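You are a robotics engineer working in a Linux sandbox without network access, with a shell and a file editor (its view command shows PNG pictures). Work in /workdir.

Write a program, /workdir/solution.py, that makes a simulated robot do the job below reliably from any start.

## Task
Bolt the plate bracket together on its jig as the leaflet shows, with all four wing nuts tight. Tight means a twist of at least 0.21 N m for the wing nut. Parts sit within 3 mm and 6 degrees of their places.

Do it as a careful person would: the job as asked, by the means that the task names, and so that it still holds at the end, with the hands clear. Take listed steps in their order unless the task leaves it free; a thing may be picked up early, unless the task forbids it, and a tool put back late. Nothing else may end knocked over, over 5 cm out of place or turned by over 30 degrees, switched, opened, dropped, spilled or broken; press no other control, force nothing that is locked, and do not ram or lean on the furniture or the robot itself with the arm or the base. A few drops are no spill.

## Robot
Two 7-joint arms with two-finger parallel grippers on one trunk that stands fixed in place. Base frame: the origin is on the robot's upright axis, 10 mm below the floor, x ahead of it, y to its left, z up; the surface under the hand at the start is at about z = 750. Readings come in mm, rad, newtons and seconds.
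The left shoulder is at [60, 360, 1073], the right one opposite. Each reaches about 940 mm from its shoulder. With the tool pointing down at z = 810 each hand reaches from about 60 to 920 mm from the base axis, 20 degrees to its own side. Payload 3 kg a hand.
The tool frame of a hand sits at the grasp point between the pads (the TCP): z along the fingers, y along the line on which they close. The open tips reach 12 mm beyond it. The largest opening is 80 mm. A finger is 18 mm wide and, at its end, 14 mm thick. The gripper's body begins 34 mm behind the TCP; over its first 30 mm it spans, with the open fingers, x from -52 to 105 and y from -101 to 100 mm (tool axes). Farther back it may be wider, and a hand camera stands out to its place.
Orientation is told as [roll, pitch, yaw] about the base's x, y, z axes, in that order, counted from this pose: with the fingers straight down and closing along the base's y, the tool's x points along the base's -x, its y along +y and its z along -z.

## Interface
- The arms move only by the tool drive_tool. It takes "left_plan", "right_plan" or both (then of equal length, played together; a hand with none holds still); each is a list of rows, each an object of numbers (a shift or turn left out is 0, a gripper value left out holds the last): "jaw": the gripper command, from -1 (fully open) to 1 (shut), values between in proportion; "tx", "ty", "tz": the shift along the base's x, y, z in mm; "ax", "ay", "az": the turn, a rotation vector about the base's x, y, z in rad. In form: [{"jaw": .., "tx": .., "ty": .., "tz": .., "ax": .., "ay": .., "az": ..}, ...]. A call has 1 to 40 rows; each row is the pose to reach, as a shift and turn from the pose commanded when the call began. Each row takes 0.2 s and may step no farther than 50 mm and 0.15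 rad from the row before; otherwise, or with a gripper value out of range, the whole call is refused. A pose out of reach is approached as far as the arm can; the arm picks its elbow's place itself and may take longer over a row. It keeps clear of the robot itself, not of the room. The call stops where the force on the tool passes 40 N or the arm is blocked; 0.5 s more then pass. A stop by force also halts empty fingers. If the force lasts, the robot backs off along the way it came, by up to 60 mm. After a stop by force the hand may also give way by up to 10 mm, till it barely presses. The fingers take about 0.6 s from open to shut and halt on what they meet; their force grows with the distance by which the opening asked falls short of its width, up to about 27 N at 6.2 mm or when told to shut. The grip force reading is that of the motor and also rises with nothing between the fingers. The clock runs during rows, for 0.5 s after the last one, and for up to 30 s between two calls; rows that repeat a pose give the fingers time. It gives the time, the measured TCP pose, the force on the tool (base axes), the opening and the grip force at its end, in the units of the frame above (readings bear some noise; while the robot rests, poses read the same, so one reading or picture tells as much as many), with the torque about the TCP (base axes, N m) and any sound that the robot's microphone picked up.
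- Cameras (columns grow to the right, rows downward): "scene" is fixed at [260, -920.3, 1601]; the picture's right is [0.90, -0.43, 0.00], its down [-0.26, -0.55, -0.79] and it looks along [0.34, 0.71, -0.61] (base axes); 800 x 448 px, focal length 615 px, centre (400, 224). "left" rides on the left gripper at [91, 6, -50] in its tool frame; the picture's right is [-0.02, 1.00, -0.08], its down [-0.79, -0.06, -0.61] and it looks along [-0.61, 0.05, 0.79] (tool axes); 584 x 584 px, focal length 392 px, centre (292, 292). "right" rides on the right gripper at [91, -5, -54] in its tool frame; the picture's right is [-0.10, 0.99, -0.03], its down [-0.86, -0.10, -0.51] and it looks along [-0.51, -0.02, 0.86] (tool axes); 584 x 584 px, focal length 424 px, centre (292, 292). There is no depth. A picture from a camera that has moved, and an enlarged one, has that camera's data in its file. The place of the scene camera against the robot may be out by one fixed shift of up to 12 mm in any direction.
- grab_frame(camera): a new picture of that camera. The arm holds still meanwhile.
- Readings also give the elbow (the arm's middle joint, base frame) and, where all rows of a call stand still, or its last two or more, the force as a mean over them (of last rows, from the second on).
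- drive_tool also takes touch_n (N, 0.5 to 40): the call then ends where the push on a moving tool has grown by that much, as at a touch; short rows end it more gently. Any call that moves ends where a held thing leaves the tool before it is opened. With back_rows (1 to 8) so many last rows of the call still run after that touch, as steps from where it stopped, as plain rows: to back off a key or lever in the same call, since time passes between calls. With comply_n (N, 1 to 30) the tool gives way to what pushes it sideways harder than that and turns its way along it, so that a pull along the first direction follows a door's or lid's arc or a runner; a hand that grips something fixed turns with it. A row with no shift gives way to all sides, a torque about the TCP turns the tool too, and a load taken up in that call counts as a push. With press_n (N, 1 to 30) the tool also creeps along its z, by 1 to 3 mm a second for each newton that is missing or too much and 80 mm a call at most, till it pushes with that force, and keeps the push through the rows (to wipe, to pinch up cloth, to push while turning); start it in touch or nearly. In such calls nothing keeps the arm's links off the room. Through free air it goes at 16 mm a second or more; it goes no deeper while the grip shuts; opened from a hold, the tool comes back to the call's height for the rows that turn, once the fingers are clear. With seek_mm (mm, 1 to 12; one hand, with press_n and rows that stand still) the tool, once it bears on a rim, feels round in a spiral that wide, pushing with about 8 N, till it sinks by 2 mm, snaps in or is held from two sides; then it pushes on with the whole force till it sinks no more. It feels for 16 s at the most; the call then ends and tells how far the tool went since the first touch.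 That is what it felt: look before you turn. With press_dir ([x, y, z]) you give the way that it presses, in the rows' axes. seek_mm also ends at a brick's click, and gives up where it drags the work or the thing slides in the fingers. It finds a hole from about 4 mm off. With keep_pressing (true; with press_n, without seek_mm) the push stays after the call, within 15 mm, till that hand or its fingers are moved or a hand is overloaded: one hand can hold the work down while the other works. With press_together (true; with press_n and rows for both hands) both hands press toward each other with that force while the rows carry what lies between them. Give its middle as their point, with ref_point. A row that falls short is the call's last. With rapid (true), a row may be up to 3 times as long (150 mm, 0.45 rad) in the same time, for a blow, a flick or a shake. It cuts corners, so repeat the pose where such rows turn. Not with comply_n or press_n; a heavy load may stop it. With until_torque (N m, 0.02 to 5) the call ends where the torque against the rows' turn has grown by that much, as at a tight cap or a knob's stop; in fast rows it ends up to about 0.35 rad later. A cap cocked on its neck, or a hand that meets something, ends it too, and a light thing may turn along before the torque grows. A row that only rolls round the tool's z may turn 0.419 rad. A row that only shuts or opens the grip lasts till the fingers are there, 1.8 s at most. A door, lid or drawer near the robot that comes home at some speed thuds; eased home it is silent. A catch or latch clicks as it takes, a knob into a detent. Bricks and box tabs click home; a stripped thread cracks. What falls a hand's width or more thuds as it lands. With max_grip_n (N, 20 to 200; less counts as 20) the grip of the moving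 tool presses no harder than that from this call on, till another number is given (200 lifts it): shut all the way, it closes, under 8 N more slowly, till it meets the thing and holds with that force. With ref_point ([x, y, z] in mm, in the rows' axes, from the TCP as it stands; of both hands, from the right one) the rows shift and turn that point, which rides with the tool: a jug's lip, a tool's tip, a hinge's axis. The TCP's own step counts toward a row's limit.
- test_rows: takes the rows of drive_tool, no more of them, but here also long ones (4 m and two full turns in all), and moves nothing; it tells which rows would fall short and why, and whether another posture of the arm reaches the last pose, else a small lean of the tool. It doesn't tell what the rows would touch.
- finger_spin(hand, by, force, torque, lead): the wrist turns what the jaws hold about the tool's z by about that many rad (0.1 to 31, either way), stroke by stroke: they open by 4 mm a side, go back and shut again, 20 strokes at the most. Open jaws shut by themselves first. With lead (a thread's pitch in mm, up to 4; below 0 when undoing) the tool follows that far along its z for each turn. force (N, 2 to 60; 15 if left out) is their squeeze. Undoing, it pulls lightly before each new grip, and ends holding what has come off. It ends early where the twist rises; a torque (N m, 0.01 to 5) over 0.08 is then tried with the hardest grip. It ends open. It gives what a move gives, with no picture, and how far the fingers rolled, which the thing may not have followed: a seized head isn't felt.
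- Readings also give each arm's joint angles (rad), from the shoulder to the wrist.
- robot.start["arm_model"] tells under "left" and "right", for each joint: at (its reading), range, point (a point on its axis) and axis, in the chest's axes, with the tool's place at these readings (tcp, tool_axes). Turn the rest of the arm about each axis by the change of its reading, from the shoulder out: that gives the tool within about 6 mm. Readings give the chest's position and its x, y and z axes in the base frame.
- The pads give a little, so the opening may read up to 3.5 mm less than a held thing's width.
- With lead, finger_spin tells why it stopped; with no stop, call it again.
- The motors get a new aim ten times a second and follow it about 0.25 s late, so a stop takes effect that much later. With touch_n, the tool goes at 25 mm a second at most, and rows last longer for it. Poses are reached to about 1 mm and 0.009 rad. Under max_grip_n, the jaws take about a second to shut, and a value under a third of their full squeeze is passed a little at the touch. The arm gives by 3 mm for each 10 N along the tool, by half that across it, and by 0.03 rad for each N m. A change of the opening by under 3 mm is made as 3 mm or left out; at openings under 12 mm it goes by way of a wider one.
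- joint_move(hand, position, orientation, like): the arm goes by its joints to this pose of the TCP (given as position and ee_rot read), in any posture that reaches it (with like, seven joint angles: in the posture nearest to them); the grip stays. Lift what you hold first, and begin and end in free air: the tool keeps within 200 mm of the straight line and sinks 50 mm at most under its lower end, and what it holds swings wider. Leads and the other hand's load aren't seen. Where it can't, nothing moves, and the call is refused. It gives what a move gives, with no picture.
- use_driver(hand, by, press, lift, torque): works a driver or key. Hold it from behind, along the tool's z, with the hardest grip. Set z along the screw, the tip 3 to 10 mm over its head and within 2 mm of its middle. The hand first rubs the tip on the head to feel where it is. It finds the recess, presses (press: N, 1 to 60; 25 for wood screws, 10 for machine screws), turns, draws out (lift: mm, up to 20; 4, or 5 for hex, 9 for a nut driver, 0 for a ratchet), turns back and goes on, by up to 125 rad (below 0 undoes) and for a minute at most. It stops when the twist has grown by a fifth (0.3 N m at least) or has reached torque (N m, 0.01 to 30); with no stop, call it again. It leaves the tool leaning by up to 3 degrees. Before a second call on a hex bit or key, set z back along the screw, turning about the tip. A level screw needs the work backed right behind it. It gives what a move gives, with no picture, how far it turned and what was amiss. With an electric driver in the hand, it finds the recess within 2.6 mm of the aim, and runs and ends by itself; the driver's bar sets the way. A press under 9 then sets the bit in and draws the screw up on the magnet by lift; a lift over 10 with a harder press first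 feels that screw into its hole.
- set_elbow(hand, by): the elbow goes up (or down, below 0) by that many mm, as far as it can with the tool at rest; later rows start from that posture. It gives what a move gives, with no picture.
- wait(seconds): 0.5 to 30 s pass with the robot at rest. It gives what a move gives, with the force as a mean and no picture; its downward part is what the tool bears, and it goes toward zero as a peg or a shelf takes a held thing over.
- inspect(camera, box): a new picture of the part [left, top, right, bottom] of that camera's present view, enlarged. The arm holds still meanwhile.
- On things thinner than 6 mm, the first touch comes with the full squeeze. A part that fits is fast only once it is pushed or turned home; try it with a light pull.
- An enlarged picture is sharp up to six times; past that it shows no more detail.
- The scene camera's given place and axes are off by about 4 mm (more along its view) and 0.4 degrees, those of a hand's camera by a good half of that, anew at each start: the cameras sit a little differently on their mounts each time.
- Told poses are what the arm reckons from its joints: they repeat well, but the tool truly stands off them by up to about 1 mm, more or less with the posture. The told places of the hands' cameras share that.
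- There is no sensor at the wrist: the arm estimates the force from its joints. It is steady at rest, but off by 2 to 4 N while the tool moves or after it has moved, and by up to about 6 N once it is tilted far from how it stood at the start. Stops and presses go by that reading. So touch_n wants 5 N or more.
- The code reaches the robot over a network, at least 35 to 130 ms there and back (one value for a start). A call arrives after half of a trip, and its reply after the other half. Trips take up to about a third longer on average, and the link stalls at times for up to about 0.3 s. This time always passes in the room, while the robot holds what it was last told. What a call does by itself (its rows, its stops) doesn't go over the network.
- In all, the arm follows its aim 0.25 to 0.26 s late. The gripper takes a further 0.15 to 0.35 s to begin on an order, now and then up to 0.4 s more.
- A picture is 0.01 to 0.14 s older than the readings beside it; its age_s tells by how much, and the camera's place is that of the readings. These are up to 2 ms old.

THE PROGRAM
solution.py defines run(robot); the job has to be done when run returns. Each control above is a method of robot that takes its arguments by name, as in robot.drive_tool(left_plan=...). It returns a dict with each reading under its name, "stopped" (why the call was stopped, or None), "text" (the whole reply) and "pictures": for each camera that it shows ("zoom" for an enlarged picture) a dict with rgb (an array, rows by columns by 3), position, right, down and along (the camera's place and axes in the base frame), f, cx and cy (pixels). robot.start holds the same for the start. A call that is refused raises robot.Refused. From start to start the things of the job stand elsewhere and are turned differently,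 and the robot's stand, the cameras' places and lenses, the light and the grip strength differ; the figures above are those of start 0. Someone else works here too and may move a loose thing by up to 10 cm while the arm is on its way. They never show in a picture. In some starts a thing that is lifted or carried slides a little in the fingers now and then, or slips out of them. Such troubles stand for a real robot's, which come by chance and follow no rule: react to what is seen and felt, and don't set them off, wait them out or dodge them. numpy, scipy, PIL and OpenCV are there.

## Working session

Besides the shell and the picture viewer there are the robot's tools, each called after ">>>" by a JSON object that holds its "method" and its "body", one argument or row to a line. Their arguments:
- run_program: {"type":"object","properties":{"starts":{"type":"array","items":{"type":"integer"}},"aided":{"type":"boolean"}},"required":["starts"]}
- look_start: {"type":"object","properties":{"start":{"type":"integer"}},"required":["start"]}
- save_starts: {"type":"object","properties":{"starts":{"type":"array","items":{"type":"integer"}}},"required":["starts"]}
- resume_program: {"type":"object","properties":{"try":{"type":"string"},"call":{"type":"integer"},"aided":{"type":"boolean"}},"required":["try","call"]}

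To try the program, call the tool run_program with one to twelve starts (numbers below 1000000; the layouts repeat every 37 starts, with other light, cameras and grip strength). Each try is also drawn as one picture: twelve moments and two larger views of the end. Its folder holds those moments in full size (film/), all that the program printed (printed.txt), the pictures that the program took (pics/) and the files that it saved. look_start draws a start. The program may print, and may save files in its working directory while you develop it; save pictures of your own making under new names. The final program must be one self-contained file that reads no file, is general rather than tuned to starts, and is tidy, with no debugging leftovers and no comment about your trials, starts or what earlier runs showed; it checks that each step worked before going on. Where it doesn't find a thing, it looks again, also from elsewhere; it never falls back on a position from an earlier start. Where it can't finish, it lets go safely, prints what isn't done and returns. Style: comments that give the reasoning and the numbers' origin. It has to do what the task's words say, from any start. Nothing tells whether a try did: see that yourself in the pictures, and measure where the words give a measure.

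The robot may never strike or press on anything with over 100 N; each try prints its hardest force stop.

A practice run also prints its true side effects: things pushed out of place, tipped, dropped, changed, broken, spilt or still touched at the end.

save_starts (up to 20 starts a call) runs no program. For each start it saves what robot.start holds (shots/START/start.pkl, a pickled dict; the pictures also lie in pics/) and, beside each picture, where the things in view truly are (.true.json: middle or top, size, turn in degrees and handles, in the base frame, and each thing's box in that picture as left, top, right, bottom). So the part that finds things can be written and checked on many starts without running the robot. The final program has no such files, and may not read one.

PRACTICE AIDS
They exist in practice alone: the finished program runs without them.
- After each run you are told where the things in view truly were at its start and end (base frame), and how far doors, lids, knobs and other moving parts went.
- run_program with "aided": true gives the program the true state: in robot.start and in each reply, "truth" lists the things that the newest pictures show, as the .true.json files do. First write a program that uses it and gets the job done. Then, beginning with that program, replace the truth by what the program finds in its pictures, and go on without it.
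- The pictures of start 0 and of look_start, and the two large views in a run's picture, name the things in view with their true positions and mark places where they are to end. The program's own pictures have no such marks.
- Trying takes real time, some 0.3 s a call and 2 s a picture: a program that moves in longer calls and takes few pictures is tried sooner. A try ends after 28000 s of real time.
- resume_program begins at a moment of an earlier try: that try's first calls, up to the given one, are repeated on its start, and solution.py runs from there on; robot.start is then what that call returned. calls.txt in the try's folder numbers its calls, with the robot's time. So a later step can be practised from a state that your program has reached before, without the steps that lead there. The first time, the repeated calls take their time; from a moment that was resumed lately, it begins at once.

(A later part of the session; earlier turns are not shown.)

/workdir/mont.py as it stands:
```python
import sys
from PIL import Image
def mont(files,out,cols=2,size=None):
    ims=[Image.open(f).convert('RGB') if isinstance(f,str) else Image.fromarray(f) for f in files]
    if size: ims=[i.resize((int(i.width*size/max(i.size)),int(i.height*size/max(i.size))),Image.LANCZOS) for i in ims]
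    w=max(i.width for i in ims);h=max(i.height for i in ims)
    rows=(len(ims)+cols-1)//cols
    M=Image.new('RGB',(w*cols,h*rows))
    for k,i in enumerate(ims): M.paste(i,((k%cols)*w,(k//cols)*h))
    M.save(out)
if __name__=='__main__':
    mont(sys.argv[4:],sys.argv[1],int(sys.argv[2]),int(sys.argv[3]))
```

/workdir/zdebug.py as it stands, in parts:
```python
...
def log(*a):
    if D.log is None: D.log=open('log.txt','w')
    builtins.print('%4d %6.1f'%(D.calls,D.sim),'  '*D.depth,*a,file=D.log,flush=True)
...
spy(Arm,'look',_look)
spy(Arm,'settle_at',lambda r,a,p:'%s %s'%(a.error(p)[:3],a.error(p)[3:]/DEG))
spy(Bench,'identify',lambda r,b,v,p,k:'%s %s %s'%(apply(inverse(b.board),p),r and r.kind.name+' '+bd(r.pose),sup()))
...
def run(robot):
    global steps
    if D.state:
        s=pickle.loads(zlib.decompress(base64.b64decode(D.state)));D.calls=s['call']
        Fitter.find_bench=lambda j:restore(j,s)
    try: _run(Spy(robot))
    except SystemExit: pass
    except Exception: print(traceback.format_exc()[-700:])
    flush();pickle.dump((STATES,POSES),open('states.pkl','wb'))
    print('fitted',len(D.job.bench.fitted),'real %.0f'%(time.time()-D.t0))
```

>>> {"method": "run_program", "body": {
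  "starts": [37,38,39,40,41,42,43,44,45,47,48,50]
}}

```text
start 37: the program ran to its end; ended at 1184 s after 617 calls; force stops 0; side effects: none; picture: runs/025_start37/film.png
truly, at the start (base frame, mm): slim bracket plate middle [661.0, 45.0, 768.0], turned 86.0 degrees; grey felt liner middle [779.0, 233.0, 769.0], turned 168.0 degrees; slim bracket plate middle [787.0, 346.0, 768.0], turned 180.0 degrees; long bolt middle [781.0, -261.0, 772.0], turned 5.0 degrees; white spacer middle [776.0, -341.0, 760.0], turned 27.0 degrees; wide washer middle [694.0, -132.0, 763.0], turned -75.0 degrees; long bolt middle [838.0, -283.0, 772.0], turned -4.0 degrees; white spacer middle [585.0, -257.0, 760.0], turned -120.0 degrees; wide washer middle [688.0, -190.0, 763.0], turned 97.0 degrees; long bolt middle [589.0, -180.0, 772.0], turned 27.0 degrees; white spacer middle [864.0, -148.0, 760.0], turned 98.0 degrees; wide washer middle [682.0, -248.0, 763.0], turned 72.0 degrees; long bolt middle [738.0, -106.0, 772.0], turned -83.0 degrees; white spacer middle [843.0, -336.0, 760.0], turned -103.0 degrees; wide washer middle [676.0, -304.0, 763.0], turned -98.0 degrees; wing nut middle [599.0, -332.0, 759.0], turned 22.0 degrees
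truly, at the end (base frame, mm): slim bracket plate middle [796.0, 28.0, 776.0], turned 84.0 degrees; grey felt liner middle [796.0, 28.0, 780.0], turned 84.0 degrees; slim bracket plate middle [796.0, 29.0, 800.0], turned 85.0 degrees; long bolt middle [799.0, 58.0, 790.0], turned 24.0 degrees; white spacer middle [787.0, -61.0, 790.0], turned 38.0 degrees; wide washer middle [793.0, -1.0, 802.0], turned -43.0 degrees; wide washer middle [798.0, 59.0, 802.0], turned 54.0 degrees; long bolt middle [793.0, -2.0, 790.0], turned 24.0 degrees; wide washer middle [786.0, -61.0, 802.0], turned 97.0 degrees; long bolt middle [786.0, -61.0, 790.0], turned -164.0 degrees; white spacer middle [793.0, -2.0, 790.0], turned -83.0 degrees; wing nut middle [601.0, -331.0, 759.0], turned 22.0 degrees; wing nut middle [786.0, -61.0, 816.0], turned 34.0 degrees; wing nut middle [560.0, -279.0, 759.0], turned 52.0 degrees; wing nut middle [538.0, -224.0, 751.0], turned 123.0 degrees; bracket jig middle [796.0, 29.0, 763.0], turned -96.0 degrees
[269] Trying again: the right arm was stopped on its way: stopped in row 4 (right hand): the held thing left the tool; the commanded pose is now the measured one.
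[448] Trying again: the left arm was stopped on its way: stopped in row 6 (left hand): the held thing left the tool; the commanded pose is now the measured one.
[470] Trying again: the washer can't be fitted as it is held.
[488] Trying again: the fingers didn't take the washer as planned.
[510] Trying again: the washer can't be taken as it lies.
[521] Trying again: the washer isn't as it was seen.
[530] Trying again: no washer is where one was seen.
[617] ^
  File "solution.py", line 1561, in fit
    return self.start_nut(arm, seat)
           ~~~~~~~~~~~~~~^^^^^^^^^^^
  File "solution.py", line 1509, in start_nut
    if self.stroke(arm, nut, seat, 0.4):
       ~~~~~~~~~~~^^^^^^^^^^^^^^^^^^^^^
  File "solution.py", line 1780, in g
    try: r=f(*a,**k)
           ~^^^^^^^^
  File "solution.py", line 1532, in stroke
    if stopped := arm.settle_at(shift(0, 0, -9.5) @ tool, [tool, shift(0, 0, -4) @ tool]):  # 2 mm short of the hub
                  ~~~~~~~~~~~~~^^^^^^^^^^^^^^^^^^^^^^^^^^^^^^^^^^^^^^^^^^^^^^^^^^^^^^^^^^
  File "solution.py", line 1783, in g
    s=after(r,*a,**k)
TypeError: <lambda>() takes 3 positional arguments but 4 were given

[617] fitted 15 real 1386

start 38: the program ran to its end; ended at 1050 s after 518 calls; force stops 0; side effects: none; picture: runs/025_start38/film.png
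truly, at the start (base frame, mm): slim bracket plate middle [587.0, 198.0, 769.0], turned -92.0 degrees; grey felt liner middle [689.0, 399.0, 770.0], turned 161.0 degrees; slim bracket plate middle [693.0, 501.0, 769.0], turned 173.0 degrees; long bolt middle [824.0, -182.0, 764.0], turned -91.0 degrees; white spacer middle [530.0, 236.0, 762.0], turned -180.0 degrees; wide washer middle [632.0, 26.0, 765.0], turned 78.0 degrees; long bolt middle [600.0, -16.0, 773.0], turned -114.0 degrees; white spacer middle [565.0, -34.0, 762.0], turned 57.0 degrees; wide washer middle [630.0, -31.0, 765.0], turned -107.0 degrees; long bolt middle [510.0, -123.0, 773.0], turned -156.0 degrees; white spacer middle [553.0, -105.0, 762.0], turned -73.0 degrees; wide washer middle [628.0, -89.0, 765.0], turned -111.0 degrees; long bolt middle [632.0, -177.0, 773.0], turned -11.0 degrees; white spacer middle [526.0, -33.0, 762.0], turned 159.0 degrees; wide washer middle [627.0, -147.0, 765.0], turned 69.0 degrees; wing nut middle [510.0, 64.0, 760.0], turned -5.0 degrees
truly, at the end (base frame, mm): slim bracket plate middle [723.0, 195.0, 777.0], turned -92.0 degrees; grey felt liner middle [722.0, 195.0, 781.0], turned 88.0 degrees; slim bracket plate middle [721.0, 195.0, 801.0], turned 88.0 degrees; white spacer middle [721.0, 165.0, 792.0], turned 178.0 degrees; long bolt middle [719.0, 104.0, 791.0], turned -160.0 degrees; wide washer middle [719.0, 104.0, 804.0], turned -95.0 degrees; wide washer middle [725.0, 285.0, 804.0], turned 103.0 degrees; wing nut middle [517.0, 101.0, 760.0], turned 7.0 degrees; wing nut middle [794.0, 167.0, 760.0], turned 111.0 degrees; wing nut middle [508.0, 117.0, 760.0], turned -79.0 degrees; wing nut middle [719.0, 104.0, 817.0], turned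 -99.0 degrees; bracket jig middle [722.0, 194.0, 765.0], turned -92.0 degrees; bracket kit board middle [662.0, 196.0, 756.0], turned -92.0 degrees; bracket leaflet middle [979.0, 153.0, 878.0], turned -97.0 degrees; label middle [646.0, -519.0, 820.0], turned -92.0 degrees; mailer left front ear middle [518.0, -720.0, 746.0], turned to -0.0 degrees (shut 90.0, open 0.0)
truly, parts that move: mailer left front ear turns from 90 (shut) to 0 (open) degrees: -0 at the start, -0 to -0 on the way, -0 at the end
[153] Trying again: the left arm fell short of a pose.
[206] Trying again: the bolt isn't where it was let go.
[315] Trying again: the left arm was stopped on its way up: stopped in row 7 (left hand): the held thing left the tool; the commanded pose is now the measured one.
[467] Trying again: the fingers didn't take the wing nut as planned.
[477] Trying again: the fingers met something on their way to the wing nut.
[518] ^
  File "solution.py", line 1561, in fit
    return self.start_nut(arm, seat)
           ~~~~~~~~~~~~~~^^^^^^^^^^^
  File "solution.py", line 1509, in start_nut
    if self.stroke(arm, nut, seat, 0.4):
       ~~~~~~~~~~~^^^^^^^^^^^^^^^^^^^^^
  File "solution.py", line 1780, in g
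    try: r=f(*a,**k)
           ~^^^^^^^^
  File "solution.py", line 1532, in stroke
    if stopped := arm.settle_at(shift(0, 0, -9.5) @ tool, [tool, shift(0, 0, -4) @ tool]):  # 2 mm short of the hub
                  ~~~~~~~~~~~~~^^^^^^^^^^^^^^^^^^^^^^^^^^^^^^^^^^^^^^^^^^^^^^^^^^^^^^^^^^
  File "solution.py", line 1783, in g
    s=after(r,*a,**k)
TypeError: <lambda>() takes 3 positional arguments but 4 were given

[518] fitted 15 real 1386

start 39: the program ran to its end; ended at 868 s after 449 calls; force stops 0; side effects: none; picture: runs/025_start39/film.png
truly, at the start (base frame, mm): slim bracket plate middle [630.0, 230.0, 755.0], turned 95.0 degrees; grey felt liner middle [710.0, 442.0, 756.0], turned 166.0 degrees; slim bracket plate middle [696.0, 554.0, 755.0], turned 4.0 degrees; long bolt middle [589.0, 175.0, 759.0], turned -56.0 degrees; white spacer middle [534.0, 143.0, 739.0], turned -84.0 degrees; wide washer middle [701.0, 69.0, 750.0], turned -88.0 degrees; long bolt middle [853.0, 356.0, 759.0], turned -22.0 degrees; white spacer middle [829.0, -151.0, 739.0], turned -168.0 degrees; wide washer middle [707.0, 10.0, 750.0], turned -69.0 degrees; long bolt middle [597.0, -98.0, 759.0], turned 161.0 degrees; white spacer middle [640.0, -79.0, 747.0], turned 35.0 degrees; wide washer middle [714.0, -47.0, 750.0], turned 112.0 degrees; long bolt middle [850.0, 160.0, 759.0], turned -136.0 degrees; white spacer middle [641.0, -157.0, 747.0], turned 166.0 degrees; wide washer middle [720.0, -104.0, 750.0], turned 110.0 degrees; wing nut middle [770.0, 20.0, 746.0], turned -120.0 degrees
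truly, at the end (base frame, mm): slim bracket plate middle [767.0, 247.0, 763.0], turned 96.0 degrees; grey felt liner middle [767.0, 248.0, 767.0], turned 96.0 degrees; slim bracket plate middle [766.0, 246.0, 786.0], turned -84.0 degrees; long bolt middle [770.0, 217.0, 777.0], turned -83.0 degrees; white spacer middle [763.0, 277.0, 777.0], turned -143.0 degrees; wide washer middle [770.0, 217.0, 789.0], turned 28.0 degrees; long bolt middle [764.0, 277.0, 777.0], turned -24.0 degrees; wide washer middle [777.0, 158.0, 789.0], turned -55.0 degrees; long bolt middle [777.0, 157.0, 777.0], turned 148.0 degrees; wide washer middle [763.0, 277.0, 789.0], turned 141.0 degrees; long bolt middle [757.0, 337.0, 777.0], turned -144.0 degrees; wide washer middle [757.0, 337.0, 789.0], turned 141.0 degrees; wing nut middle [771.0, 21.0, 745.0], turned -120.0 degrees; wing nut middle [777.0, 157.0, 803.0], turned -94.0 degrees; wing nut middle [581.0, 9.0, 745.0], turned -95.0 degrees; bracket jig middle [767.0, 247.0, 750.0], turned -84.0 degrees
[390] Trying again: no washer is where one was seen.
[449] ^
  File "solution.py", line 1561, in fit
    return self.start_nut(arm, seat)
           ~~~~~~~~~~~~~~^^^^^^^^^^^
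  File "solution.py", line 1509, in start_nut
    if self.stroke(arm, nut, seat, 0.4):
       ~~~~~~~~~~~^^^^^^^^^^^^^^^^^^^^^
  File "solution.py", line 1780, in g
    try: r=f(*a,**k)
           ~^^^^^^^^
  File "solution.py", line 1532, in stroke
    if stopped := arm.settle_at(shift(0, 0, -9.5) @ tool, [tool, shift(0, 0, -4) @ tool]):  # 2 mm short of the hub
                  ~~~~~~~~~~~~~^^^^^^^^^^^^^^^^^^^^^^^^^^^^^^^^^^^^^^^^^^^^^^^^^^^^^^^^^^
  File "solution.py", line 1783, in g
    s=after(r,*a,**k)
TypeError: <lambda>() takes 3 positional arguments but 4 were given

[449] fitted 15 real 1137

start 40: the program ran to its end; ended at 721 s after 378 calls; force stops 0; side effects: none; picture: runs/025_start40/film.png
truly, at the start (base frame, mm): slim bracket plate middle [576.0, 227.0, 759.0], turned 86.0 degrees; grey felt liner middle [680.0, 421.0, 760.0], turned 163.0 degrees; slim bracket plate middle [694.0, 535.0, 759.0], turned 180.0 degrees; long bolt middle [682.0, 21.0, 763.0], turned -166.0 degrees; white spacer middle [620.0, -153.0, 751.0], turned 156.0 degrees; wide washer middle [614.0, 54.0, 754.0], turned -105.0 degrees; long bolt middle [460.0, -48.0, 754.0], turned -123.0 degrees; white spacer middle [780.0, 119.0, 751.0], turned 177.0 degrees; wide washer middle [611.0, -4.0, 754.0], turned 90.0 degrees; long bolt middle [671.0, 60.0, 763.0], turned -172.0 degrees; white spacer middle [629.0, 243.0, 751.0], turned -98.0 degrees; wide washer middle [606.0, -61.0, 754.0], turned -96.0 degrees; long bolt middle [811.0, 157.0, 763.0], turned -69.0 degrees; white spacer middle [546.0, 4.0, 751.0], turned -55.0 degrees; wide washer middle [603.0, -119.0, 754.0], turned -101.0 degrees; wing nut middle [709.0, 2.0, 750.0], turned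 109.0 degrees
truly, at the end (base frame, mm): slim bracket plate middle [711.0, 218.0, 767.0], turned 86.0 degrees; grey felt liner middle [711.0, 217.0, 771.0], turned 86.0 degrees; slim bracket plate middle [667.0, 249.0, 762.0], turned 86.0 degrees; long bolt middle [709.0, 188.0, 781.0], turned 146.0 degrees; white spacer middle [717.0, 308.0, 781.0], turned -168.0 degrees; wide washer middle [614.0, 54.0, 754.0], turned -105.0 degrees; long bolt middle [713.0, 248.0, 781.0], turned -154.0 degrees; white spacer middle [713.0, 248.0, 781.0], turned -168.0 degrees; wide washer middle [611.0, -4.0, 754.0], turned 90.0 degrees; long bolt middle [705.0, 128.0, 781.0], turned 147.0 degrees; white spacer middle [705.0, 128.0, 781.0], turned -104.0 degrees; wide washer middle [606.0, -61.0, 754.0], turned -96.0 degrees; long bolt middle [717.0, 308.0, 781.0], turned -93.0 degrees; white spacer middle [709.0, 188.0, 781.0], turned -34.0 degrees; wide washer middle [603.0, -119.0, 754.0], turned -101.0 degrees; wing nut middle [709.0, 0.0, 750.0], turned 109.0 degrees
[194] Trying again: the liner isn't as it was seen.
[286] Trying again: the plate isn't as it was seen.
[298] Trying again: the left arm was stopped on its way: stopped in row 16 (left hand): the held thing left the tool; the commanded pose is now the measured one.
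[313] Trying again: no loose plate was found.
[320] Trying again: the plate can't be taken as it lies.
[325] Trying again: the liner doesn't lie level on the jig.
[330] Trying again: the liner doesn't lie level on the jig.
[335] Trying again: the liner doesn't lie level on the jig.
[340] Trying again: the liner doesn't lie level on the jig.
[345] Trying again: the liner doesn't lie level on the jig.
[352] Trying again: the liner doesn't lie level on the jig.
[357] Trying again: the liner doesn't lie level on the jig.
[364] Trying again: the liner doesn't lie level on the jig.
[369] Trying again: the liner doesn't lie level on the jig.
[376] Trying again: the liner doesn't lie level on the jig.
[376] Not finished: too many tries have failed. Parts still to fit: {'plate': 1, 'washer': 4, 'wing nut': 4}. Wing nuts tight: 0 of 4.
[378] fitted 10 real 903

start 41: the program ran to its end; ended at 1101 s after 591 calls; force stops 0; side effects: none; picture: runs/025_start41/film.png
truly, at the start (base frame, mm): slim bracket plate middle [602.0, 305.0, 761.0], turned 97.0 degrees; grey felt liner middle [672.0, 513.0, 762.0], turned -6.0 degrees; slim bracket plate middle [660.0, 620.0, 761.0], turned -1.0 degrees; long bolt middle [618.0, 444.0, 765.0], turned 38.0 degrees; white spacer middle [543.0, 385.0, 754.0], turned -150.0 degrees; wide washer middle [672.0, 142.0, 757.0], turned -103.0 degrees; long bolt middle [728.0, 142.0, 765.0], turned 109.0 degrees; white spacer middle [570.0, -83.0, 754.0], turned -39.0 degrees; wide washer middle [680.0, 85.0, 757.0], turned 96.0 degrees; long bolt middle [790.0, 64.0, 765.0], turned 166.0 degrees; white spacer middle [841.0, 142.0, 754.0], turned 80.0 degrees; wide washer middle [687.0, 27.0, 757.0], turned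 105.0 degrees; long bolt middle [863.0, 215.0, 756.0], turned -46.0 degrees; white spacer middle [677.0, -89.0, 745.0], turned -28.0 degrees; wide washer middle [694.0, -31.0, 757.0], turned -107.0 degrees; wing nut middle [801.0, 5.0, 752.0], turned 80.0 degrees
truly, at the end (base frame, mm): slim bracket plate middle [601.0, 303.0, 761.0], turned 97.0 degrees; grey felt liner middle [672.0, 513.0, 762.0], turned -6.0 degrees; slim bracket plate middle [660.0, 620.0, 761.0], turned -1.0 degrees; long bolt middle [747.0, 232.0, 783.0], turned 39.0 degrees; white spacer middle [543.0, 385.0, 754.0], turned -150.0 degrees; wide washer middle [672.0, 142.0, 757.0], turned -103.0 degrees; long bolt middle [719.0, 279.0, 766.0], turned 113.0 degrees; white spacer middle [570.0, -83.0, 754.0], turned -39.0 degrees; wide washer middle [680.0, 85.0, 757.0], turned 96.0 degrees; long bolt middle [740.0, 292.0, 783.0], turned 157.0 degrees; white spacer middle [841.0, 142.0, 754.0], turned 80.0 degrees; wide washer middle [687.0, 27.0, 757.0], turned 105.0 degrees; long bolt middle [732.0, 351.0, 783.0], turned -25.0 degrees; white spacer middle [677.0, -89.0, 745.0], turned -28.0 degrees; wide washer middle [694.0, -31.0, 757.0], turned -107.0 degrees; wing nut middle [800.0, 3.0, 752.0], turned 80.0 degrees
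[143] Trying again: the left arm was stopped over the socket: stopped in row 4 (left hand): the held thing left the tool; the commanded pose is now the measured one.
[228] Trying again: no bolt is where one was seen.
[304] Trying again: no loose bolt was found.
[390] Trying again: no loose bolt was found.
[588] Not finished: too many tries have failed. Parts still to fit: {'bolt': 1, 'plate': 2, 'liner': 1, 'spacer': 4, 'washer': 4, 'wing nut': 4}. Wing nuts tight: 0 of 4.
[591] fitted 3 real 1279

start 42: the program ran to its end; ended at 755 s after 424 calls; force stops 0; side effects: none; picture: runs/025_start42/film.png
truly, at the start (base frame, mm): slim bracket plate middle [570.0, 254.0, 757.0], turned 88.0 degrees; grey felt liner middle [668.0, 454.0, 758.0], turned 172.0 degrees; slim bracket plate middle [674.0, 557.0, 757.0], turned -1.0 degrees; long bolt middle [632.0, 258.0, 761.0], turned 102.0 degrees; white spacer middle [475.0, -91.0, 750.0], turned 141.0 degrees; wide washer middle [613.0, 82.0, 752.0], turned -64.0 degrees; long bolt middle [632.0, 234.0, 761.0], turned -107.0 degrees; white spacer middle [769.0, -34.0, 750.0], turned 137.0 degrees; wide washer middle [612.0, 25.0, 752.0], turned 106.0 degrees; long bolt middle [794.0, -151.0, 752.0], turned -14.0 degrees; white spacer middle [471.0, -54.0, 750.0], turned 32.0 degrees; wide washer middle [609.0, -33.0, 752.0], turned -110.0 degrees; long bolt middle [634.0, 114.0, 761.0], turned 141.0 degrees; white spacer middle [482.0, -30.0, 750.0], turned -167.0 degrees; wide washer middle [606.0, -91.0, 752.0], turned 74.0 degrees; wing nut middle [490.0, 218.0, 748.0], turned -116.0 degrees
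truly, at the end (base frame, mm): slim bracket plate middle [706.0, 248.0, 765.0], turned 88.0 degrees; grey felt liner middle [705.0, 249.0, 769.0], turned 88.0 degrees; slim bracket plate middle [705.0, 250.0, 789.0], turned -93.0 degrees; long bolt middle [704.0, 219.0, 779.0], turned 88.0 degrees; wide washer middle [706.0, 280.0, 791.0], turned -49.0 degrees; long bolt middle [706.0, 279.0, 779.0], turned -152.0 degrees; wide washer middle [701.0, 160.0, 791.0], turned -90.0 degrees; long bolt middle [701.0, 159.0, 779.0], turned 140.0 degrees; wing nut middle [491.0, 220.0, 748.0], turned -116.0 degrees; wing nut middle [701.0, 159.0, 805.0], turned -95.0 degrees; wing nut middle [499.0, 92.0, 748.0], turned 176.0 degrees; wing nut middle [781.0, -67.0, 748.0], turned -13.0 degrees; bracket jig middle [705.0, 249.0, 752.0], turned -92.0 degrees; bracket kit board middle [645.0, 252.0, 744.0], turned -92.0 degrees; bracket leaflet middle [954.0, 260.0, 865.0], turned -94.0 degrees; mailer left front ear middle [494.0, -663.0, 734.0], turned to -0.0 degrees (shut 90.0, open 0.0)
truly, parts that move: mailer left front ear turns from 90 (shut) to 0 (open) degrees: -0 at the start, -0 to -0 on the way, -0 at the end
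[255] Trying again: the fingers didn't take the spacer as planned.
[260] Trying again: no spacer is where one was seen.
[424] ^
  File "solution.py", line 1561, in fit
    return self.start_nut(arm, seat)
           ~~~~~~~~~~~~~~^^^^^^^^^^^
  File "solution.py", line 1509, in start_nut
    if self.stroke(arm, nut, seat, 0.4):
       ~~~~~~~~~~~^^^^^^^^^^^^^^^^^^^^^
  File "solution.py", line 1780, in g
    try: r=f(*a,**k)
           ~^^^^^^^^
  File "solution.py", line 1532, in stroke
    if stopped := arm.settle_at(shift(0, 0, -9.5) @ tool, [tool, shift(0, 0, -4) @ tool]):  # 2 mm short of the hub
                  ~~~~~~~~~~~~~^^^^^^^^^^^^^^^^^^^^^^^^^^^^^^^^^^^^^^^^^^^^^^^^^^^^^^^^^^
  File "solution.py", line 1783, in g
    s=after(r,*a,**k)
TypeError: <lambda>() takes 3 positional arguments but 4 were given

[424] fitted 15 real 1023

start 43: the program ran to its end; ended at 931 s after 496 calls; force stops 0; side effects: none; picture: runs/025_start43/film.png
truly, at the start (base frame, mm): slim bracket plate middle [548.0, 213.0, 756.0], turned 88.0 degrees; grey felt liner middle [652.0, 407.0, 757.0], turned 6.0 degrees; slim bracket plate middle [658.0, 524.0, 756.0], turned 12.0 degrees; long bolt middle [784.0, 217.0, 760.0], turned 76.0 degrees; white spacer middle [533.0, -69.0, 749.0], turned 18.0 degrees; wide washer middle [592.0, 42.0, 751.0], turned -107.0 degrees; long bolt middle [761.0, 134.0, 760.0], turned 9.0 degrees; white spacer middle [721.0, -176.0, 749.0], turned 132.0 degrees; wide washer middle [590.0, -16.0, 751.0], turned 97.0 degrees; long bolt middle [638.0, -18.0, 760.0], turned -59.0 degrees; white spacer middle [455.0, -43.0, 749.0], turned -86.0 degrees; wide washer middle [587.0, -74.0, 751.0], turned -97.0 degrees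; long bolt middle [688.0, 1.0, 760.0], turned -91.0 degrees; white spacer middle [670.0, -98.0, 749.0], turned 49.0 degrees; wide washer middle [585.0, -132.0, 751.0], turned 84.0 degrees; wing nut middle [478.0, 212.0, 747.0], turned -115.0 degrees
truly, at the end (base frame, mm): slim bracket plate middle [683.0, 208.0, 764.0], turned 88.0 degrees; grey felt liner middle [652.0, 407.0, 757.0], turned 6.0 degrees; slim bracket plate middle [548.0, 212.0, 756.0], turned -92.0 degrees; long bolt middle [680.0, 118.0, 778.0], turned 28.0 degrees; white spacer middle [533.0, -69.0, 749.0], turned 18.0 degrees; wide washer middle [592.0, 42.0, 751.0], turned -107.0 degrees; long bolt middle [682.0, 178.0, 778.0], turned -32.0 degrees; white spacer middle [721.0, -176.0, 749.0], turned 132.0 degrees; wide washer middle [590.0, -16.0, 751.0], turned 97.0 degrees; long bolt middle [684.0, 238.0, 778.0], turned -93.0 degrees; white spacer middle [455.0, -43.0, 749.0], turned -86.0 degrees; wide washer middle [587.0, -74.0, 751.0], turned -97.0 degrees; long bolt middle [687.0, 298.0, 778.0], turned -152.0 degrees; white spacer middle [670.0, -98.0, 749.0], turned 49.0 degrees; wing nut middle [479.0, 214.0, 747.0], turned -115.0 degrees; wing nut middle [448.0, -115.0, 747.0], turned -30.0 degrees
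[494] Not finished: too many tries have failed. Parts still to fit: {'liner': 1, 'spacer': 4, 'plate': 1, 'washer': 4, 'wing nut': 4}. Wing nuts tight: 0 of 4.
[496] fitted 5 real 1007

start 44: the program ran to its end; ended at 933 s after 487 calls; force stops 0; side effects: none; picture: runs/025_start44/film.png
truly, at the start (base frame, mm): slim bracket plate middle [662.0, 197.0, 772.0], turned 93.0 degrees; grey felt liner middle [755.0, 397.0, 773.0], turned 157.0 degrees; slim bracket plate middle [762.0, 510.0, 772.0], turned -20.0 degrees; long bolt middle [809.0, -124.0, 776.0], turned 91.0 degrees; white spacer middle [636.0, 22.0, 764.0], turned -73.0 degrees; wide washer middle [717.0, 29.0, 767.0], turned -77.0 degrees; long bolt middle [670.0, -22.0, 776.0], turned -54.0 degrees; white spacer middle [889.0, -108.0, 764.0], turned 101.0 degrees; wide washer middle [717.0, -29.0, 767.0], turned 98.0 degrees; long bolt middle [806.0, -14.0, 776.0], turned 127.0 degrees; white spacer middle [685.0, -171.0, 764.0], turned 26.0 degrees; wide washer middle [718.0, -87.0, 767.0], turned 103.0 degrees; long bolt middle [732.0, -198.0, 767.0], turned -148.0 degrees; white spacer middle [874.0, -165.0, 764.0], turned 121.0 degrees; wide washer middle [718.0, -145.0, 767.0], turned 104.0 degrees; wing nut middle [623.0, -97.0, 763.0], turned -164.0 degrees
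truly, at the end (base frame, mm): slim bracket plate middle [800.0, 199.0, 780.0], turned 90.0 degrees; grey felt liner middle [800.0, 200.0, 784.0], turned 90.0 degrees; slim bracket plate middle [800.0, 200.0, 803.0], turned -90.0 degrees; white spacer middle [801.0, 109.0, 794.0], turned -60.0 degrees; wide washer middle [800.0, 169.0, 806.0], turned -120.0 degrees; long bolt middle [801.0, 109.0, 794.0], turned 22.0 degrees; white spacer middle [800.0, 289.0, 794.0], turned 135.0 degrees; wide washer middle [800.0, 109.0, 806.0], turned -165.0 degrees; long bolt middle [801.0, 169.0, 794.0], turned 92.0 degrees; wing nut middle [801.0, 109.0, 820.0], turned -96.0 degrees; wing nut middle [790.0, -79.0, 762.0], turned -140.0 degrees; wing nut middle [593.0, 82.0, 762.0], turned -23.0 degrees; wing nut middle [642.0, -184.0, 762.0], turned 146.0 degrees; bracket jig middle [800.0, 199.0, 767.0], turned -90.0 degrees; bracket kit board middle [740.0, 199.0, 759.0], turned -90.0 degrees; bracket leaflet middle [1063.0, 201.0, 880.0], turned -101.0 degrees
[232] Trying again: the fingers didn't take the spacer as planned.
[237] Trying again: no spacer is where one was seen.
[318] Trying again: the right arm was stopped on its way: stopped in row 1 (right hand): the held thing left the tool; the commanded pose is now the measured one.
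[414] Trying again: no washer is where one was seen.
[487] ^
  File "solution.py", line 1561, in fit
    return self.start_nut(arm, seat)
           ~~~~~~~~~~~~~~^^^^^^^^^^^
  File "solution.py", line 1509, in start_nut
    if self.stroke(arm, nut, seat, 0.4):
       ~~~~~~~~~~~^^^^^^^^^^^^^^^^^^^^^
  File "solution.py", line 1780, in g
    try: r=f(*a,**k)
           ~^^^^^^^^
  File "solution.py", line 1532, in stroke
    if stopped := arm.settle_at(shift(0, 0, -9.5) @ tool, [tool, shift(0, 0, -4) @ tool]):  # 2 mm short of the hub
                  ~~~~~~~~~~~~~^^^^^^^^^^^^^^^^^^^^^^^^^^^^^^^^^^^^^^^^^^^^^^^^^^^^^^^^^^
  File "solution.py", line 1783, in g
    s=after(r,*a,**k)
TypeError: <lambda>() takes 3 positional arguments but 4 were given

[487] fitted 15 real 1156

start 45: the program ran to its end; ended at 1049 s after 490 calls; force stops 0; side effects: none; picture: runs/025_start45/film.png
truly, at the start (base frame, mm): slim bracket plate middle [520.0, 70.0, 757.0], turned -96.0 degrees; grey felt liner middle [640.0, 263.0, 758.0], turned 5.0 degrees; slim bracket plate middle [647.0, 366.0, 757.0], turned 12.0 degrees; long bolt middle [748.0, -147.0, 752.0], turned -170.0 degrees; white spacer middle [439.0, 63.0, 750.0], turned -133.0 degrees; wide washer middle [552.0, -105.0, 752.0], turned 98.0 degrees; long bolt middle [622.0, -250.0, 761.0], turned 86.0 degrees; white spacer middle [398.0, -275.0, 750.0], turned 162.0 degrees; wide washer middle [546.0, -162.0, 752.0], turned -112.0 degrees; long bolt middle [550.0, -310.0, 761.0], turned 52.0 degrees; white spacer middle [379.0, -188.0, 741.0], turned -105.0 degrees; wide washer middle [540.0, -221.0, 752.0], turned -107.0 degrees; long bolt middle [544.0, -333.0, 752.0], turned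 -116.0 degrees; white spacer middle [470.0, -83.0, 750.0], turned 77.0 degrees; wide washer middle [534.0, -277.0, 752.0], turned -87.0 degrees; wing nut middle [404.0, -116.0, 740.0], turned 33.0 degrees
truly, at the end (base frame, mm): slim bracket plate middle [655.0, 56.0, 765.0], turned -96.0 degrees; grey felt liner middle [655.0, 55.0, 769.0], turned -96.0 degrees; slim bracket plate middle [655.0, 55.0, 789.0], turned -96.0 degrees; long bolt middle [645.0, -34.0, 779.0], turned -164.0 degrees; wide washer middle [652.0, 26.0, 791.0], turned -36.0 degrees; white spacer middle [645.0, -34.0, 779.0], turned -172.0 degrees; wide washer middle [658.0, 86.0, 791.0], turned -95.0 degrees; wide washer middle [645.0, -33.0, 791.0], turned 39.0 degrees; wing nut middle [404.0, -116.0, 740.0], turned 33.0 degrees; wing nut middle [446.0, -216.0, 747.0], turned 143.0 degrees; wing nut middle [622.0, -217.0, 748.0], turned 173.0 degrees; wing nut middle [645.0, -34.0, 805.0], turned -111.0 degrees; bracket jig middle [655.0, 55.0, 752.0], turned -96.0 degrees; bracket kit board middle [595.0, 62.0, 744.0], turned -96.0 degrees; label middle [524.0, -650.0, 808.0], turned -96.0 degrees; bracket leaflet middle [922.0, -30.0, 865.0], turned -97.0 degrees
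[316] Trying again: the left arm was stopped on its way: stopped in row 8 (left hand): the held thing left the tool; the commanded pose is now the measured one.
[325] Trying again: the plate isn't as it was seen.
[330] Trying again: no plate is where one was seen.
[416] Trying again: the right arm was stopped on its way: stopped in row 4 (right hand): the held thing left the tool; the commanded pose is now the measured one.
[449] Trying again: the fingers didn't take the wing nut as planned.
[490] ^
  File "solution.py", line 1561, in fit
    return self.start_nut(arm, seat)
           ~~~~~~~~~~~~~~^^^^^^^^^^^
  File "solution.py", line 1509, in start_nut
    if self.stroke(arm, nut, seat, 0.4):
       ~~~~~~~~~~~^^^^^^^^^^^^^^^^^^^^^
  File "solution.py", line 1780, in g
    try: r=f(*a,**k)
           ~^^^^^^^^
  File "solution.py", line 1532, in stroke
    if stopped := arm.settle_at(shift(0, 0, -9.5) @ tool, [tool, shift(0, 0, -4) @ tool]):  # 2 mm short of the hub
                  ~~~~~~~~~~~~~^^^^^^^^^^^^^^^^^^^^^^^^^^^^^^^^^^^^^^^^^^^^^^^^^^^^^^^^^^
  File "solution.py", line 1783, in g
    s=after(r,*a,**k)
TypeError: <lambda>() takes 3 positional arguments but 4 were given

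[490] fitted 15 real 1288

start 47: the program ran to its end; ended at 929 s after 469 calls; force stops 0; side effects: none; picture: runs/025_start47/film.png
truly, at the start (base frame, mm): slim bracket plate middle [609.0, 149.0, 772.0], turned 87.0 degrees; grey felt liner middle [710.0, 348.0, 773.0], turned 155.0 degrees; slim bracket plate middle [722.0, 453.0, 772.0], turned 167.0 degrees; long bolt middle [541.0, 79.0, 776.0], turned -51.0 degrees; white spacer middle [823.0, -151.0, 764.0], turned 63.0 degrees; wide washer middle [650.0, -24.0, 767.0], turned 69.0 degrees; long bolt middle [770.0, -63.0, 776.0], turned -179.0 degrees; white spacer middle [818.0, -203.0, 764.0], turned -117.0 degrees; wide washer middle [648.0, -81.0, 767.0], turned 104.0 degrees; long bolt middle [667.0, 32.0, 776.0], turned -121.0 degrees; white spacer middle [829.0, 154.0, 764.0], turned 4.0 degrees; wide washer middle [645.0, -139.0, 767.0], turned 99.0 degrees; long bolt middle [693.0, -61.0, 776.0], turned -32.0 degrees; white spacer middle [601.0, -238.0, 764.0], turned 82.0 degrees; wide washer middle [642.0, -197.0, 767.0], turned 90.0 degrees; wing nut middle [521.0, -120.0, 763.0], turned -12.0 degrees
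truly, at the end (base frame, mm): slim bracket plate middle [744.0, 143.0, 780.0], turned 87.0 degrees; grey felt liner middle [744.0, 142.0, 784.0], turned 87.0 degrees; slim bracket plate middle [744.0, 143.0, 804.0], turned 87.0 degrees; wide washer middle [740.0, 53.0, 806.0], turned 117.0 degrees; long bolt middle [739.0, 53.0, 794.0], turned -161.0 degrees; white spacer middle [740.0, 53.0, 794.0], turned -2.0 degrees; wide washer middle [745.0, 173.0, 806.0], turned 117.0 degrees; wing nut middle [740.0, 53.0, 820.0], turned 77.0 degrees; wing nut middle [847.0, -56.0, 754.0], turned -71.0 degrees; wing nut middle [549.0, 88.0, 762.0], turned 2.0 degrees; wing nut middle [686.0, -10.0, 763.0], turned 47.0 degrees; bracket jig middle [744.0, 143.0, 767.0], turned -93.0 degrees; bracket kit board middle [684.0, 145.0, 759.0], turned -93.0 degrees; bracket leaflet middle [991.0, 182.0, 880.0], turned -95.0 degrees; label middle [654.0, -569.0, 823.0], turned -93.0 degrees; mailer left inner wall middle [613.0, -693.0, 749.0], turned to 0.0 degrees (shut 90.0, open 0.0)
truly, parts that move: mailer left inner wall turns from 90 (shut) to 0 (open) degrees: 0 at the start, 0 to 0 on the way, 0 at the end
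[227] Trying again: the spacer isn't as it was seen.
[232] Trying again: no spacer is where one was seen.
[426] Trying again: the fingers didn't take the wing nut as planned.
[438] Trying again: the fingers didn't take the wing nut as planned.
[444] Trying again: no wing nut is where one was seen.
[469] ^
  File "solution.py", line 1561, in fit
    return self.start_nut(arm, seat)
           ~~~~~~~~~~~~~~^^^^^^^^^^^
  File "solution.py", line 1509, in start_nut
    if self.stroke(arm, nut, seat, 0.4):
       ~~~~~~~~~~~^^^^^^^^^^^^^^^^^^^^^
  File "solution.py", line 1780, in g
    try: r=f(*a,**k)
           ~^^^^^^^^
  File "solution.py", line 1532, in stroke
    if stopped := arm.settle_at(shift(0, 0, -9.5) @ tool, [tool, shift(0, 0, -4) @ tool]):  # 2 mm short of the hub
                  ~~~~~~~~~~~~~^^^^^^^^^^^^^^^^^^^^^^^^^^^^^^^^^^^^^^^^^^^^^^^^^^^^^^^^^^
  File "solution.py", line 1783, in g
    s=after(r,*a,**k)
TypeError: <lambda>() takes 3 positional arguments but 4 were given

[469] fitted 15 real 1171

start 48: the program ran to its end; ended at 1337 s after 725 calls; force stops 0; side effects: none; picture: runs/025_start48/film.png
truly, at the start (base frame, mm): slim bracket plate middle [612.0, 149.0, 759.0], turned 93.0 degrees; grey felt liner middle [704.0, 353.0, 760.0], turned 3.0 degrees; slim bracket plate middle [698.0, 457.0, 759.0], turned 167.0 degrees; long bolt middle [765.0, -167.0, 763.0], turned -28.0 degrees; white spacer middle [531.0, -22.0, 752.0], turned -94.0 degrees; wide washer middle [668.0, -21.0, 755.0], turned 100.0 degrees; long bolt middle [847.0, 29.0, 763.0], turned -145.0 degrees; white spacer middle [521.0, -139.0, 743.0], turned 143.0 degrees; wide washer middle [669.0, -79.0, 755.0], turned 74.0 degrees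; long bolt middle [563.0, -122.0, 763.0], turned 142.0 degrees; white spacer middle [847.0, 123.0, 752.0], turned -149.0 degrees; wide washer middle [670.0, -137.0, 755.0], turned 87.0 degrees; long bolt middle [651.0, -218.0, 763.0], turned -46.0 degrees; white spacer middle [837.0, -117.0, 752.0], turned 152.0 degrees; wide washer middle [672.0, -195.0, 755.0], turned -110.0 degrees; wing nut middle [836.0, 169.0, 750.0], turned -5.0 degrees
truly, at the end (base frame, mm): slim bracket plate middle [748.0, 151.0, 767.0], turned 92.0 degrees; grey felt liner middle [748.0, 151.0, 771.0], turned -88.0 degrees; slim bracket plate middle [748.0, 151.0, 791.0], turned 91.0 degrees; long bolt middle [746.0, 241.0, 781.0], turned -28.0 degrees; white spacer middle [751.0, 61.0, 782.0], turned -88.0 degrees; wide washer middle [749.0, 121.0, 794.0], turned 117.0 degrees; long bolt middle [748.0, 181.0, 781.0], turned -86.0 degrees; wide washer middle [750.0, 61.0, 794.0], turned 31.0 degrees; long bolt middle [751.0, 61.0, 781.0], turned 144.0 degrees; white spacer middle [748.0, 181.0, 782.0], turned -134.0 degrees; wide washer middle [748.0, 181.0, 794.0], turned 102.0 degrees; white spacer middle [746.0, 242.0, 782.0], turned 166.0 degrees; wing nut middle [838.0, 169.0, 750.0], turned -5.0 degrees; wing nut middle [580.0, 17.0, 752.0], turned -103.0 degrees; wing nut middle [557.0, 23.0, 749.0], turned 32.0 degrees; wing nut middle [751.0, 61.0, 807.0], turned -102.0 degrees
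[158] Trying again: the right arm was stopped on its way down: stopped in row 4 (right hand): the held thing left the tool; the commanded pose is now the measured one.
[388] Trying again: the washer can't be fitted as it is held.
[426] Trying again: the right arm was stopped on its way: stopped in row 10 (right hand): the held thing left the tool; the commanded pose is now the measured one.
[462] Trying again: the left arm was stopped on its way up: stopped in row 7 (left hand): the held thing left the tool; the commanded pose is now the measured one.
[725] ^
  File "solution.py", line 1561, in fit
    return self.start_nut(arm, seat)
           ~~~~~~~~~~~~~~^^^^^^^^^^^
  File "solution.py", line 1509, in start_nut
    if self.stroke(arm, nut, seat, 0.4):
       ~~~~~~~~~~~^^^^^^^^^^^^^^^^^^^^^
  File "solution.py", line 1780, in g
    try: r=f(*a,**k)
           ~^^^^^^^^
  File "solution.py", line 1532, in stroke
    if stopped := arm.settle_at(shift(0, 0, -9.5) @ tool, [tool, shift(0, 0, -4) @ tool]):  # 2 mm short of the hub
                  ~~~~~~~~~~~~~^^^^^^^^^^^^^^^^^^^^^^^^^^^^^^^^^^^^^^^^^^^^^^^^^^^^^^^^^^
  File "solution.py", line 1783, in g
    s=after(r,*a,**k)
TypeError: <lambda>() takes 3 positional arguments but 4 were given

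[725] fitted 15 real 1658

start 50: the program ran to its end; ended at 896 s after 482 calls; force stops 0; side effects: none; picture: runs/025_start50/film.png
truly, at the start (base frame, mm): slim bracket plate middle [501.0, 158.0, 766.0], turned 89.0 degrees; grey felt liner middle [594.0, 355.0, 767.0], turned 172.0 degrees; slim bracket plate middle [604.0, 464.0, 766.0], turned -162.0 degrees; long bolt middle [760.0, -148.0, 745.0], turned -140.0 degrees; white spacer middle [414.0, -191.0, 758.0], turned 4.0 degrees; wide washer middle [549.0, -12.0, 761.0], turned 85.0 degrees; long bolt middle [717.0, 22.0, 770.0], turned 108.0 degrees; white spacer middle [485.0, -34.0, 758.0], turned 124.0 degrees; wide washer middle [548.0, -70.0, 761.0], turned -90.0 degrees; long bolt middle [670.0, 10.0, 770.0], turned 51.0 degrees; white spacer middle [736.0, -219.0, 758.0], turned -25.0 degrees; wide washer middle [547.0, -128.0, 761.0], turned -101.0 degrees; long bolt middle [579.0, 1.0, 770.0], turned 79.0 degrees; white spacer middle [399.0, -111.0, 749.0], turned -145.0 degrees; wide washer middle [547.0, -186.0, 761.0], turned 91.0 degrees; wing nut middle [736.0, 101.0, 757.0], turned 135.0 degrees
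truly, at the end (base frame, mm): slim bracket plate middle [501.0, 158.0, 766.0], turned 89.0 degrees; grey felt liner middle [594.0, 355.0, 767.0], turned 172.0 degrees; slim bracket plate middle [604.0, 464.0, 766.0], turned -162.0 degrees; white spacer middle [415.0, -191.0, 758.0], turned 4.0 degrees; wide washer middle [549.0, -12.0, 761.0], turned 85.0 degrees; long bolt middle [635.0, 67.0, 788.0], turned 89.0 degrees; white spacer middle [485.0, -34.0, 758.0], turned 124.0 degrees; wide washer middle [548.0, -70.0, 761.0], turned -90.0 degrees; long bolt middle [635.0, 127.0, 788.0], turned 29.0 degrees; wide washer middle [547.0, -128.0, 761.0], turned -101.0 degrees; long bolt middle [636.0, 187.0, 788.0], turned 29.0 degrees; white spacer middle [399.0, -111.0, 749.0], turned -145.0 degrees; wide washer middle [547.0, -186.0, 761.0], turned 91.0 degrees; wing nut middle [737.0, 99.0, 756.0], turned 136.0 degrees; wing nut middle [490.0, -238.0, 749.0], turned -106.0 degrees; wing nut middle [436.0, -7.0, 757.0], turned 123.0 degrees
[194] Trying again: no bolt is where one was seen.
[480] Not finished: too many tries have failed. Parts still to fit: {'bolt': 1, 'plate': 2, 'liner': 1, 'spacer': 4, 'washer': 4, 'wing nut': 4}. Wing nuts tight: 0 of 4.
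[482] fitted 3 real 975
```

```bash
cd /workdir && sed -i "s/spy(Arm,'settle_at',lambda r,a,p:/spy(Arm,'settle_at',lambda r,a,p,*v:/; s/format_exc()\[-700:\]/format_exc()[-330:]/" zdebug.py && cat > lg <<'E'
#!/bin/bash
# lg RUN START FROM TO [grep -v pattern]
awk -v a=$3 -v b=$4 '$1>=a&&$1<=b' /workdir/runs/$1_start$2/log.txt | grep -v "settle_at\|joint_move\|check_hold w\| pick $\|${5:-XXXX}" | sed -E 's/np.float64//g; s/ \([0-9.]+s\)$//; s/^ *([0-9]+) +[0-9.]+ /\1 /; s/ +/ /g; s/\[ /[/g; s/(\.[0-9])[0-9]+ /\1 /g; s/; the commanded pose.*//; s/drive_tool //' | cut -c1-${W:-170}
E
chmod +x lg; ./lg 025 43 30 45; ./lg 025 43 150 215 | head -42
```

```text
33 measure -> left [-1.0 90.3 -0.39] t0.0 y0.3 [0.77]
33 survey 
35 identify_sheet -> liner [-35.6 203.1 2.72] t10.5 y98.4 0.81
35 identify_sheet -> plate [-36.6 315.7 13.81] t0.6 y104.2 0.76
37 identify_sheet -> plate [-134.2 0.1 12.78] t1.0 y-180.0 0.93
37 identify_sheet -> liner [59.0 15.8 20.97] t6.2 y0.7 0.66
39 identify_sheet -> liner [135.3 -155.3 3.69] t36.8 y-5.8 0.64
39 survey -> ['bolt', 'spacer', 'washer', 'wing nut']
152 identify -> [33.1 621.1 7.9 ] None [0.4, 0.44, 0.25, 0.35]
153 identify -> [-54.1 611.5 7.85] None [0.41, 0.51, 0.22, 0.24]
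156 identify -> [-144.8 631.9 7.79] None [0.28, 0.49, 0.23, 0.3]
157 identify -> [-143.0 607.5 7.8 ] None [0.41, 0.56, 0.24, 0.29]
158 identify -> [-232.0 610.0 7.74] None [0.3, 0.54, 0.25, 0.26]
161 identify -> [72.7 603.8 7.93] None [0.29, 0.44, 0.16, 0.23]
162 identify -> [174.0 604.2 7.99] None [0.28, 0.29, 0.23, 0.23]
163 identify -> [-3.5 605.1 7.88] None [0.39, 0.46, 0.2, 0.19]
164 identify -> [152.5 602.2 7.98] None [0.3, 0.25, 0.24, 0.22]
164 survey -> ['bolt']
164 choose bolt [-90. 17.8]
164 move -> fit bolt at [98.6 12.2 0.02] t0.3 y47.4 cost 0.0 grip 0.0 L [98.8 12.2 37.02] lean0 roll-79
164 move -> fit bolt at [11.1 -205.0 0.01] t0.1 y60.5 cost 0.0 grip 0.0 L [11.1 -205.1 37.01] lean0 roll-60
164 move -> fit bolt at [-37.9 -226.0 0.01] t0.1 y33.8 cost 0.0 grip 0.0 L [-37.9 -226.0 37.01] lean0 roll-57
168 measure -> left [99.4 12.2 0.19] t0.2 y47.2 [0.88]
168 move -> fit bolt at [99.4 12.2 0.02] t0.2 y47.2 cost 0.0 grip 0.0 L [99.4 12.3 37.02] lean0 roll-79
172 lower -> 0.2 L [99.4 12.3 37.02] lean0 roll-79
174 pick -> w 4.7 hold [-0.2 0.0 37.14]
177 check_hold -> [-0.0 -0.0 -0.18] [-0.1 -0. -0.65] [0.78]
178 line_up -> part at [-0.5 -89.2 23.76] t0.1 y-0.1 [0.78, 0.7]
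179 lower -> 1.5 L [-0.4 -89.3 53.18] lean0 roll-117
182 note_fitted -> bolt 1 real 450
182 fit -> ['[-0.9 -89.7 17.79] t0.1 y-0.1'] [0.81]
182 survey 
185 identify -> [79.5 -64.4 8.06] bolt [80.4 -72.3 -0.1 ] t0.5 y40.8 [0.84, 0.5, 0.27, 0.42]
185 survey -> []
185 choose bolt [-30. 17.8]
185 move -> fit bolt at [80.4 -72.3 0.04] t0.5 y40.8 cost 0.0 grip 0.0 L [80.4 -72.5 37.04] lean0 roll-72
185 move -> fit bolt at [11.1 -205.0 0.01] t0.1 y60.5 cost 0.0 grip 0.0 L [11.1 -205.1 37.01] lean0 roll-60
185 move -> fit bolt at [-37.9 -226.0 0.01] t0.1 y33.8 cost 0.0 grip 0.0 L [-37.9 -226.0 37.01] lean0 roll-57
189 measure -> left [79.9 -70.9 0.51] t0.2 y41.1 [0.88]
189 move -> fit bolt at [79.9 -70.9 0.02] t0.2 y41.1 cost 0.0 grip 0.0 L [79.9 -70.8 37.02] lean0 roll-72
193 lower -> -0.3 L [79.9 -70.8 37.02] lean0 roll-72
195 pick -> w 4.7 hold [-0.2 -0.0 36.65]
198 check_hold -> [-0.0 -0.0 -0.06] [-0.0 -0.1 -1.93] [0.79]
199 line_up -> part at [-1. -29.4 24.12] t0.1 y0.2 [0.79, 0.75]
200 lower -> 1.3 L [-0.4 -29.2 53. ] lean0 roll-117
203 note_fitted -> bolt 2 real 482
203 fit -> ['[-0.9 -29.7 18.14] t0.3 y0.5'] [0.84]
203 choose bolt [30. 17.8]
203 move -> fit bolt at [11.1 -205.0 0.01] t0.1 y60.5 cost 0.0 grip 0.0 L [11.1 -205.1 37.01] lean0 roll-60
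203 move -> fit bolt at [-37.9 -226.0 0.01] t0.1 y33.8 cost 0.0 grip 0.0 L [-37.9 -226.0 37.01] lean0 roll-57
```

```bash
cd /workdir; R=runs/025_start43; grep -h identify_sheet runs/025_*/log.txt | awk '$1<60{printf "%s:%s:%s:%s ", $1,$5,$(NF-3),$(NF-1)}'; echo; W=130 ./lg 025 43 245 310 "lower\|pick ->\|check_hold" | head -30; python3 mont.py tmp/m.jpg 2 584 $R/d0035.jpg $R/d0037.jpg
```

```text
35:liner:t0.1:0.96 35:plate:t0.3:0.88 35:liner:t1.9:0.56 37:plate:t0.0:0.92 35:liner:t2.2:0.88 35:plate:t2.2:0.78 35:liner:t3.0:0.60 37:plate:t0.7:0.97 35:plate:t1.0:0.85 35:liner:t0.3:0.82 35:liner:t7.6:0.61 37:plate:t0.7:0.97 35:plate:t0.7:0.87 35:liner:t0.4:0.98 35:liner:t2.4:0.61 37:plate:t1.5:0.96 35:plate:t0.7:0.86 35:liner:t0.4:0.98 35:liner:t4.5:0.59 37:plate:t1.1:0.97 35:plate:t0.4:0.95 35:liner:t0.5:0.92 35:liner:t10.3:0.62 37:plate:t1.5:0.97 35:liner:t10.5:0.81 35:plate:t0.6:0.76 37:plate:t1.0:0.93 37:liner:t6.2:0.66 39:liner:t36.8:0.64 35:plate:t0.7:0.86 35:liner:t0.7:0.75 37:plate:t0.8:0.90 37:liner:t1.6:0.99 35:liner:t1.5:0.89 35:plate:t1.3:0.84 37:plate:t0.6:0.96 35:plate:t0.6:0.92 35:liner:t0.4:0.79 35:liner:t3.9:0.60 37:plate:t0.5:0.90 35:liner:t0.4:0.93 35:plate:t0.4:0.88 37:plate:t0.5:0.92 35:liner:t5.7:0.94 35:plate:t0.8:0.85 35:liner:t2.2:0.58 37:plate:t1.2:0.97 
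245 measure -> left [-135.9 0.1 14.78] t0.4 y179.9 [0.8]
245 move -> fit plate at [-135.9 0.1 14.78] t0.4 y179.9 cost 0.6 grip 0.0 L [-135.9 0.2 21.28] lean0 roll-75
254 line_up -> part at [-0.7 0.2 59.29] t0.3 y180.0 [0.83]
258 note_fitted -> plate 5 real 577
258 fit -> ['[-0.8 0.1 22.14] t0.3 y180.0'] [0.91]
258 choose liner [0. 24.6]
258 move -> none
258 move -> shift plate at [-36.6 315.7 13.81] t0.6 y104.2 cost 3.0 grip 0.0 L [-36.6 315.7 20.31] lean0 roll-3
262 measure -> left [-37.4 314.5 14.9 ] t0.2 y104.3 [0.84]
262 move -> shift plate at [-37.4 314.5 14.9 ] t0.2 y104.3 cost 3.0 grip 0.0 L [-37.4 314.5 21.4 ] lean0 roll-3
274 choose liner [0. 24.6]
274 move -> none
274 move -> shift plate at [-136.2 -0.2 14.5 ] t0.1 y-0.3 cost 20.0 grip 0.0 L [-136.2 -0.2 21. ] lean0 roll-76
278 measure -> left [-136.4 -1.0 14.39] t0.2 y-0.2 [0.94]
278 move -> shift plate at [-136.4 -1.0 14.39] t0.2 y-0.2 cost 20.0 grip 0.0 L [-136.4 -1.0 20.89] lean0 roll-75
290 choose liner [0. 24.6]
290 move -> none
290 move -> shift plate at [-135.8 0.4 14.64] t0.2 y0.2 cost 20.0 grip 0.0 L [-135.8 0.4 21.14] lean0 roll-75
297 measure -> left [-136.0 -0.0 14.41] t0.1 y0.3 [0.95]
297 move -> shift plate at [-136.0 -0.0 14.41] t0.1 y0.3 cost 20.0 grip 0.0 L [-136.0 -0.0 20.91] lean0 roll-75
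309 choose liner [0. 24.6]
309 move -> none
309 move -> shift plate at [-136.0 -0.2 14.15] t0.3 y0.1 cost 20.0 grip 0.0 L [-136.0 -0.2 20.65] lean0 roll-75
```

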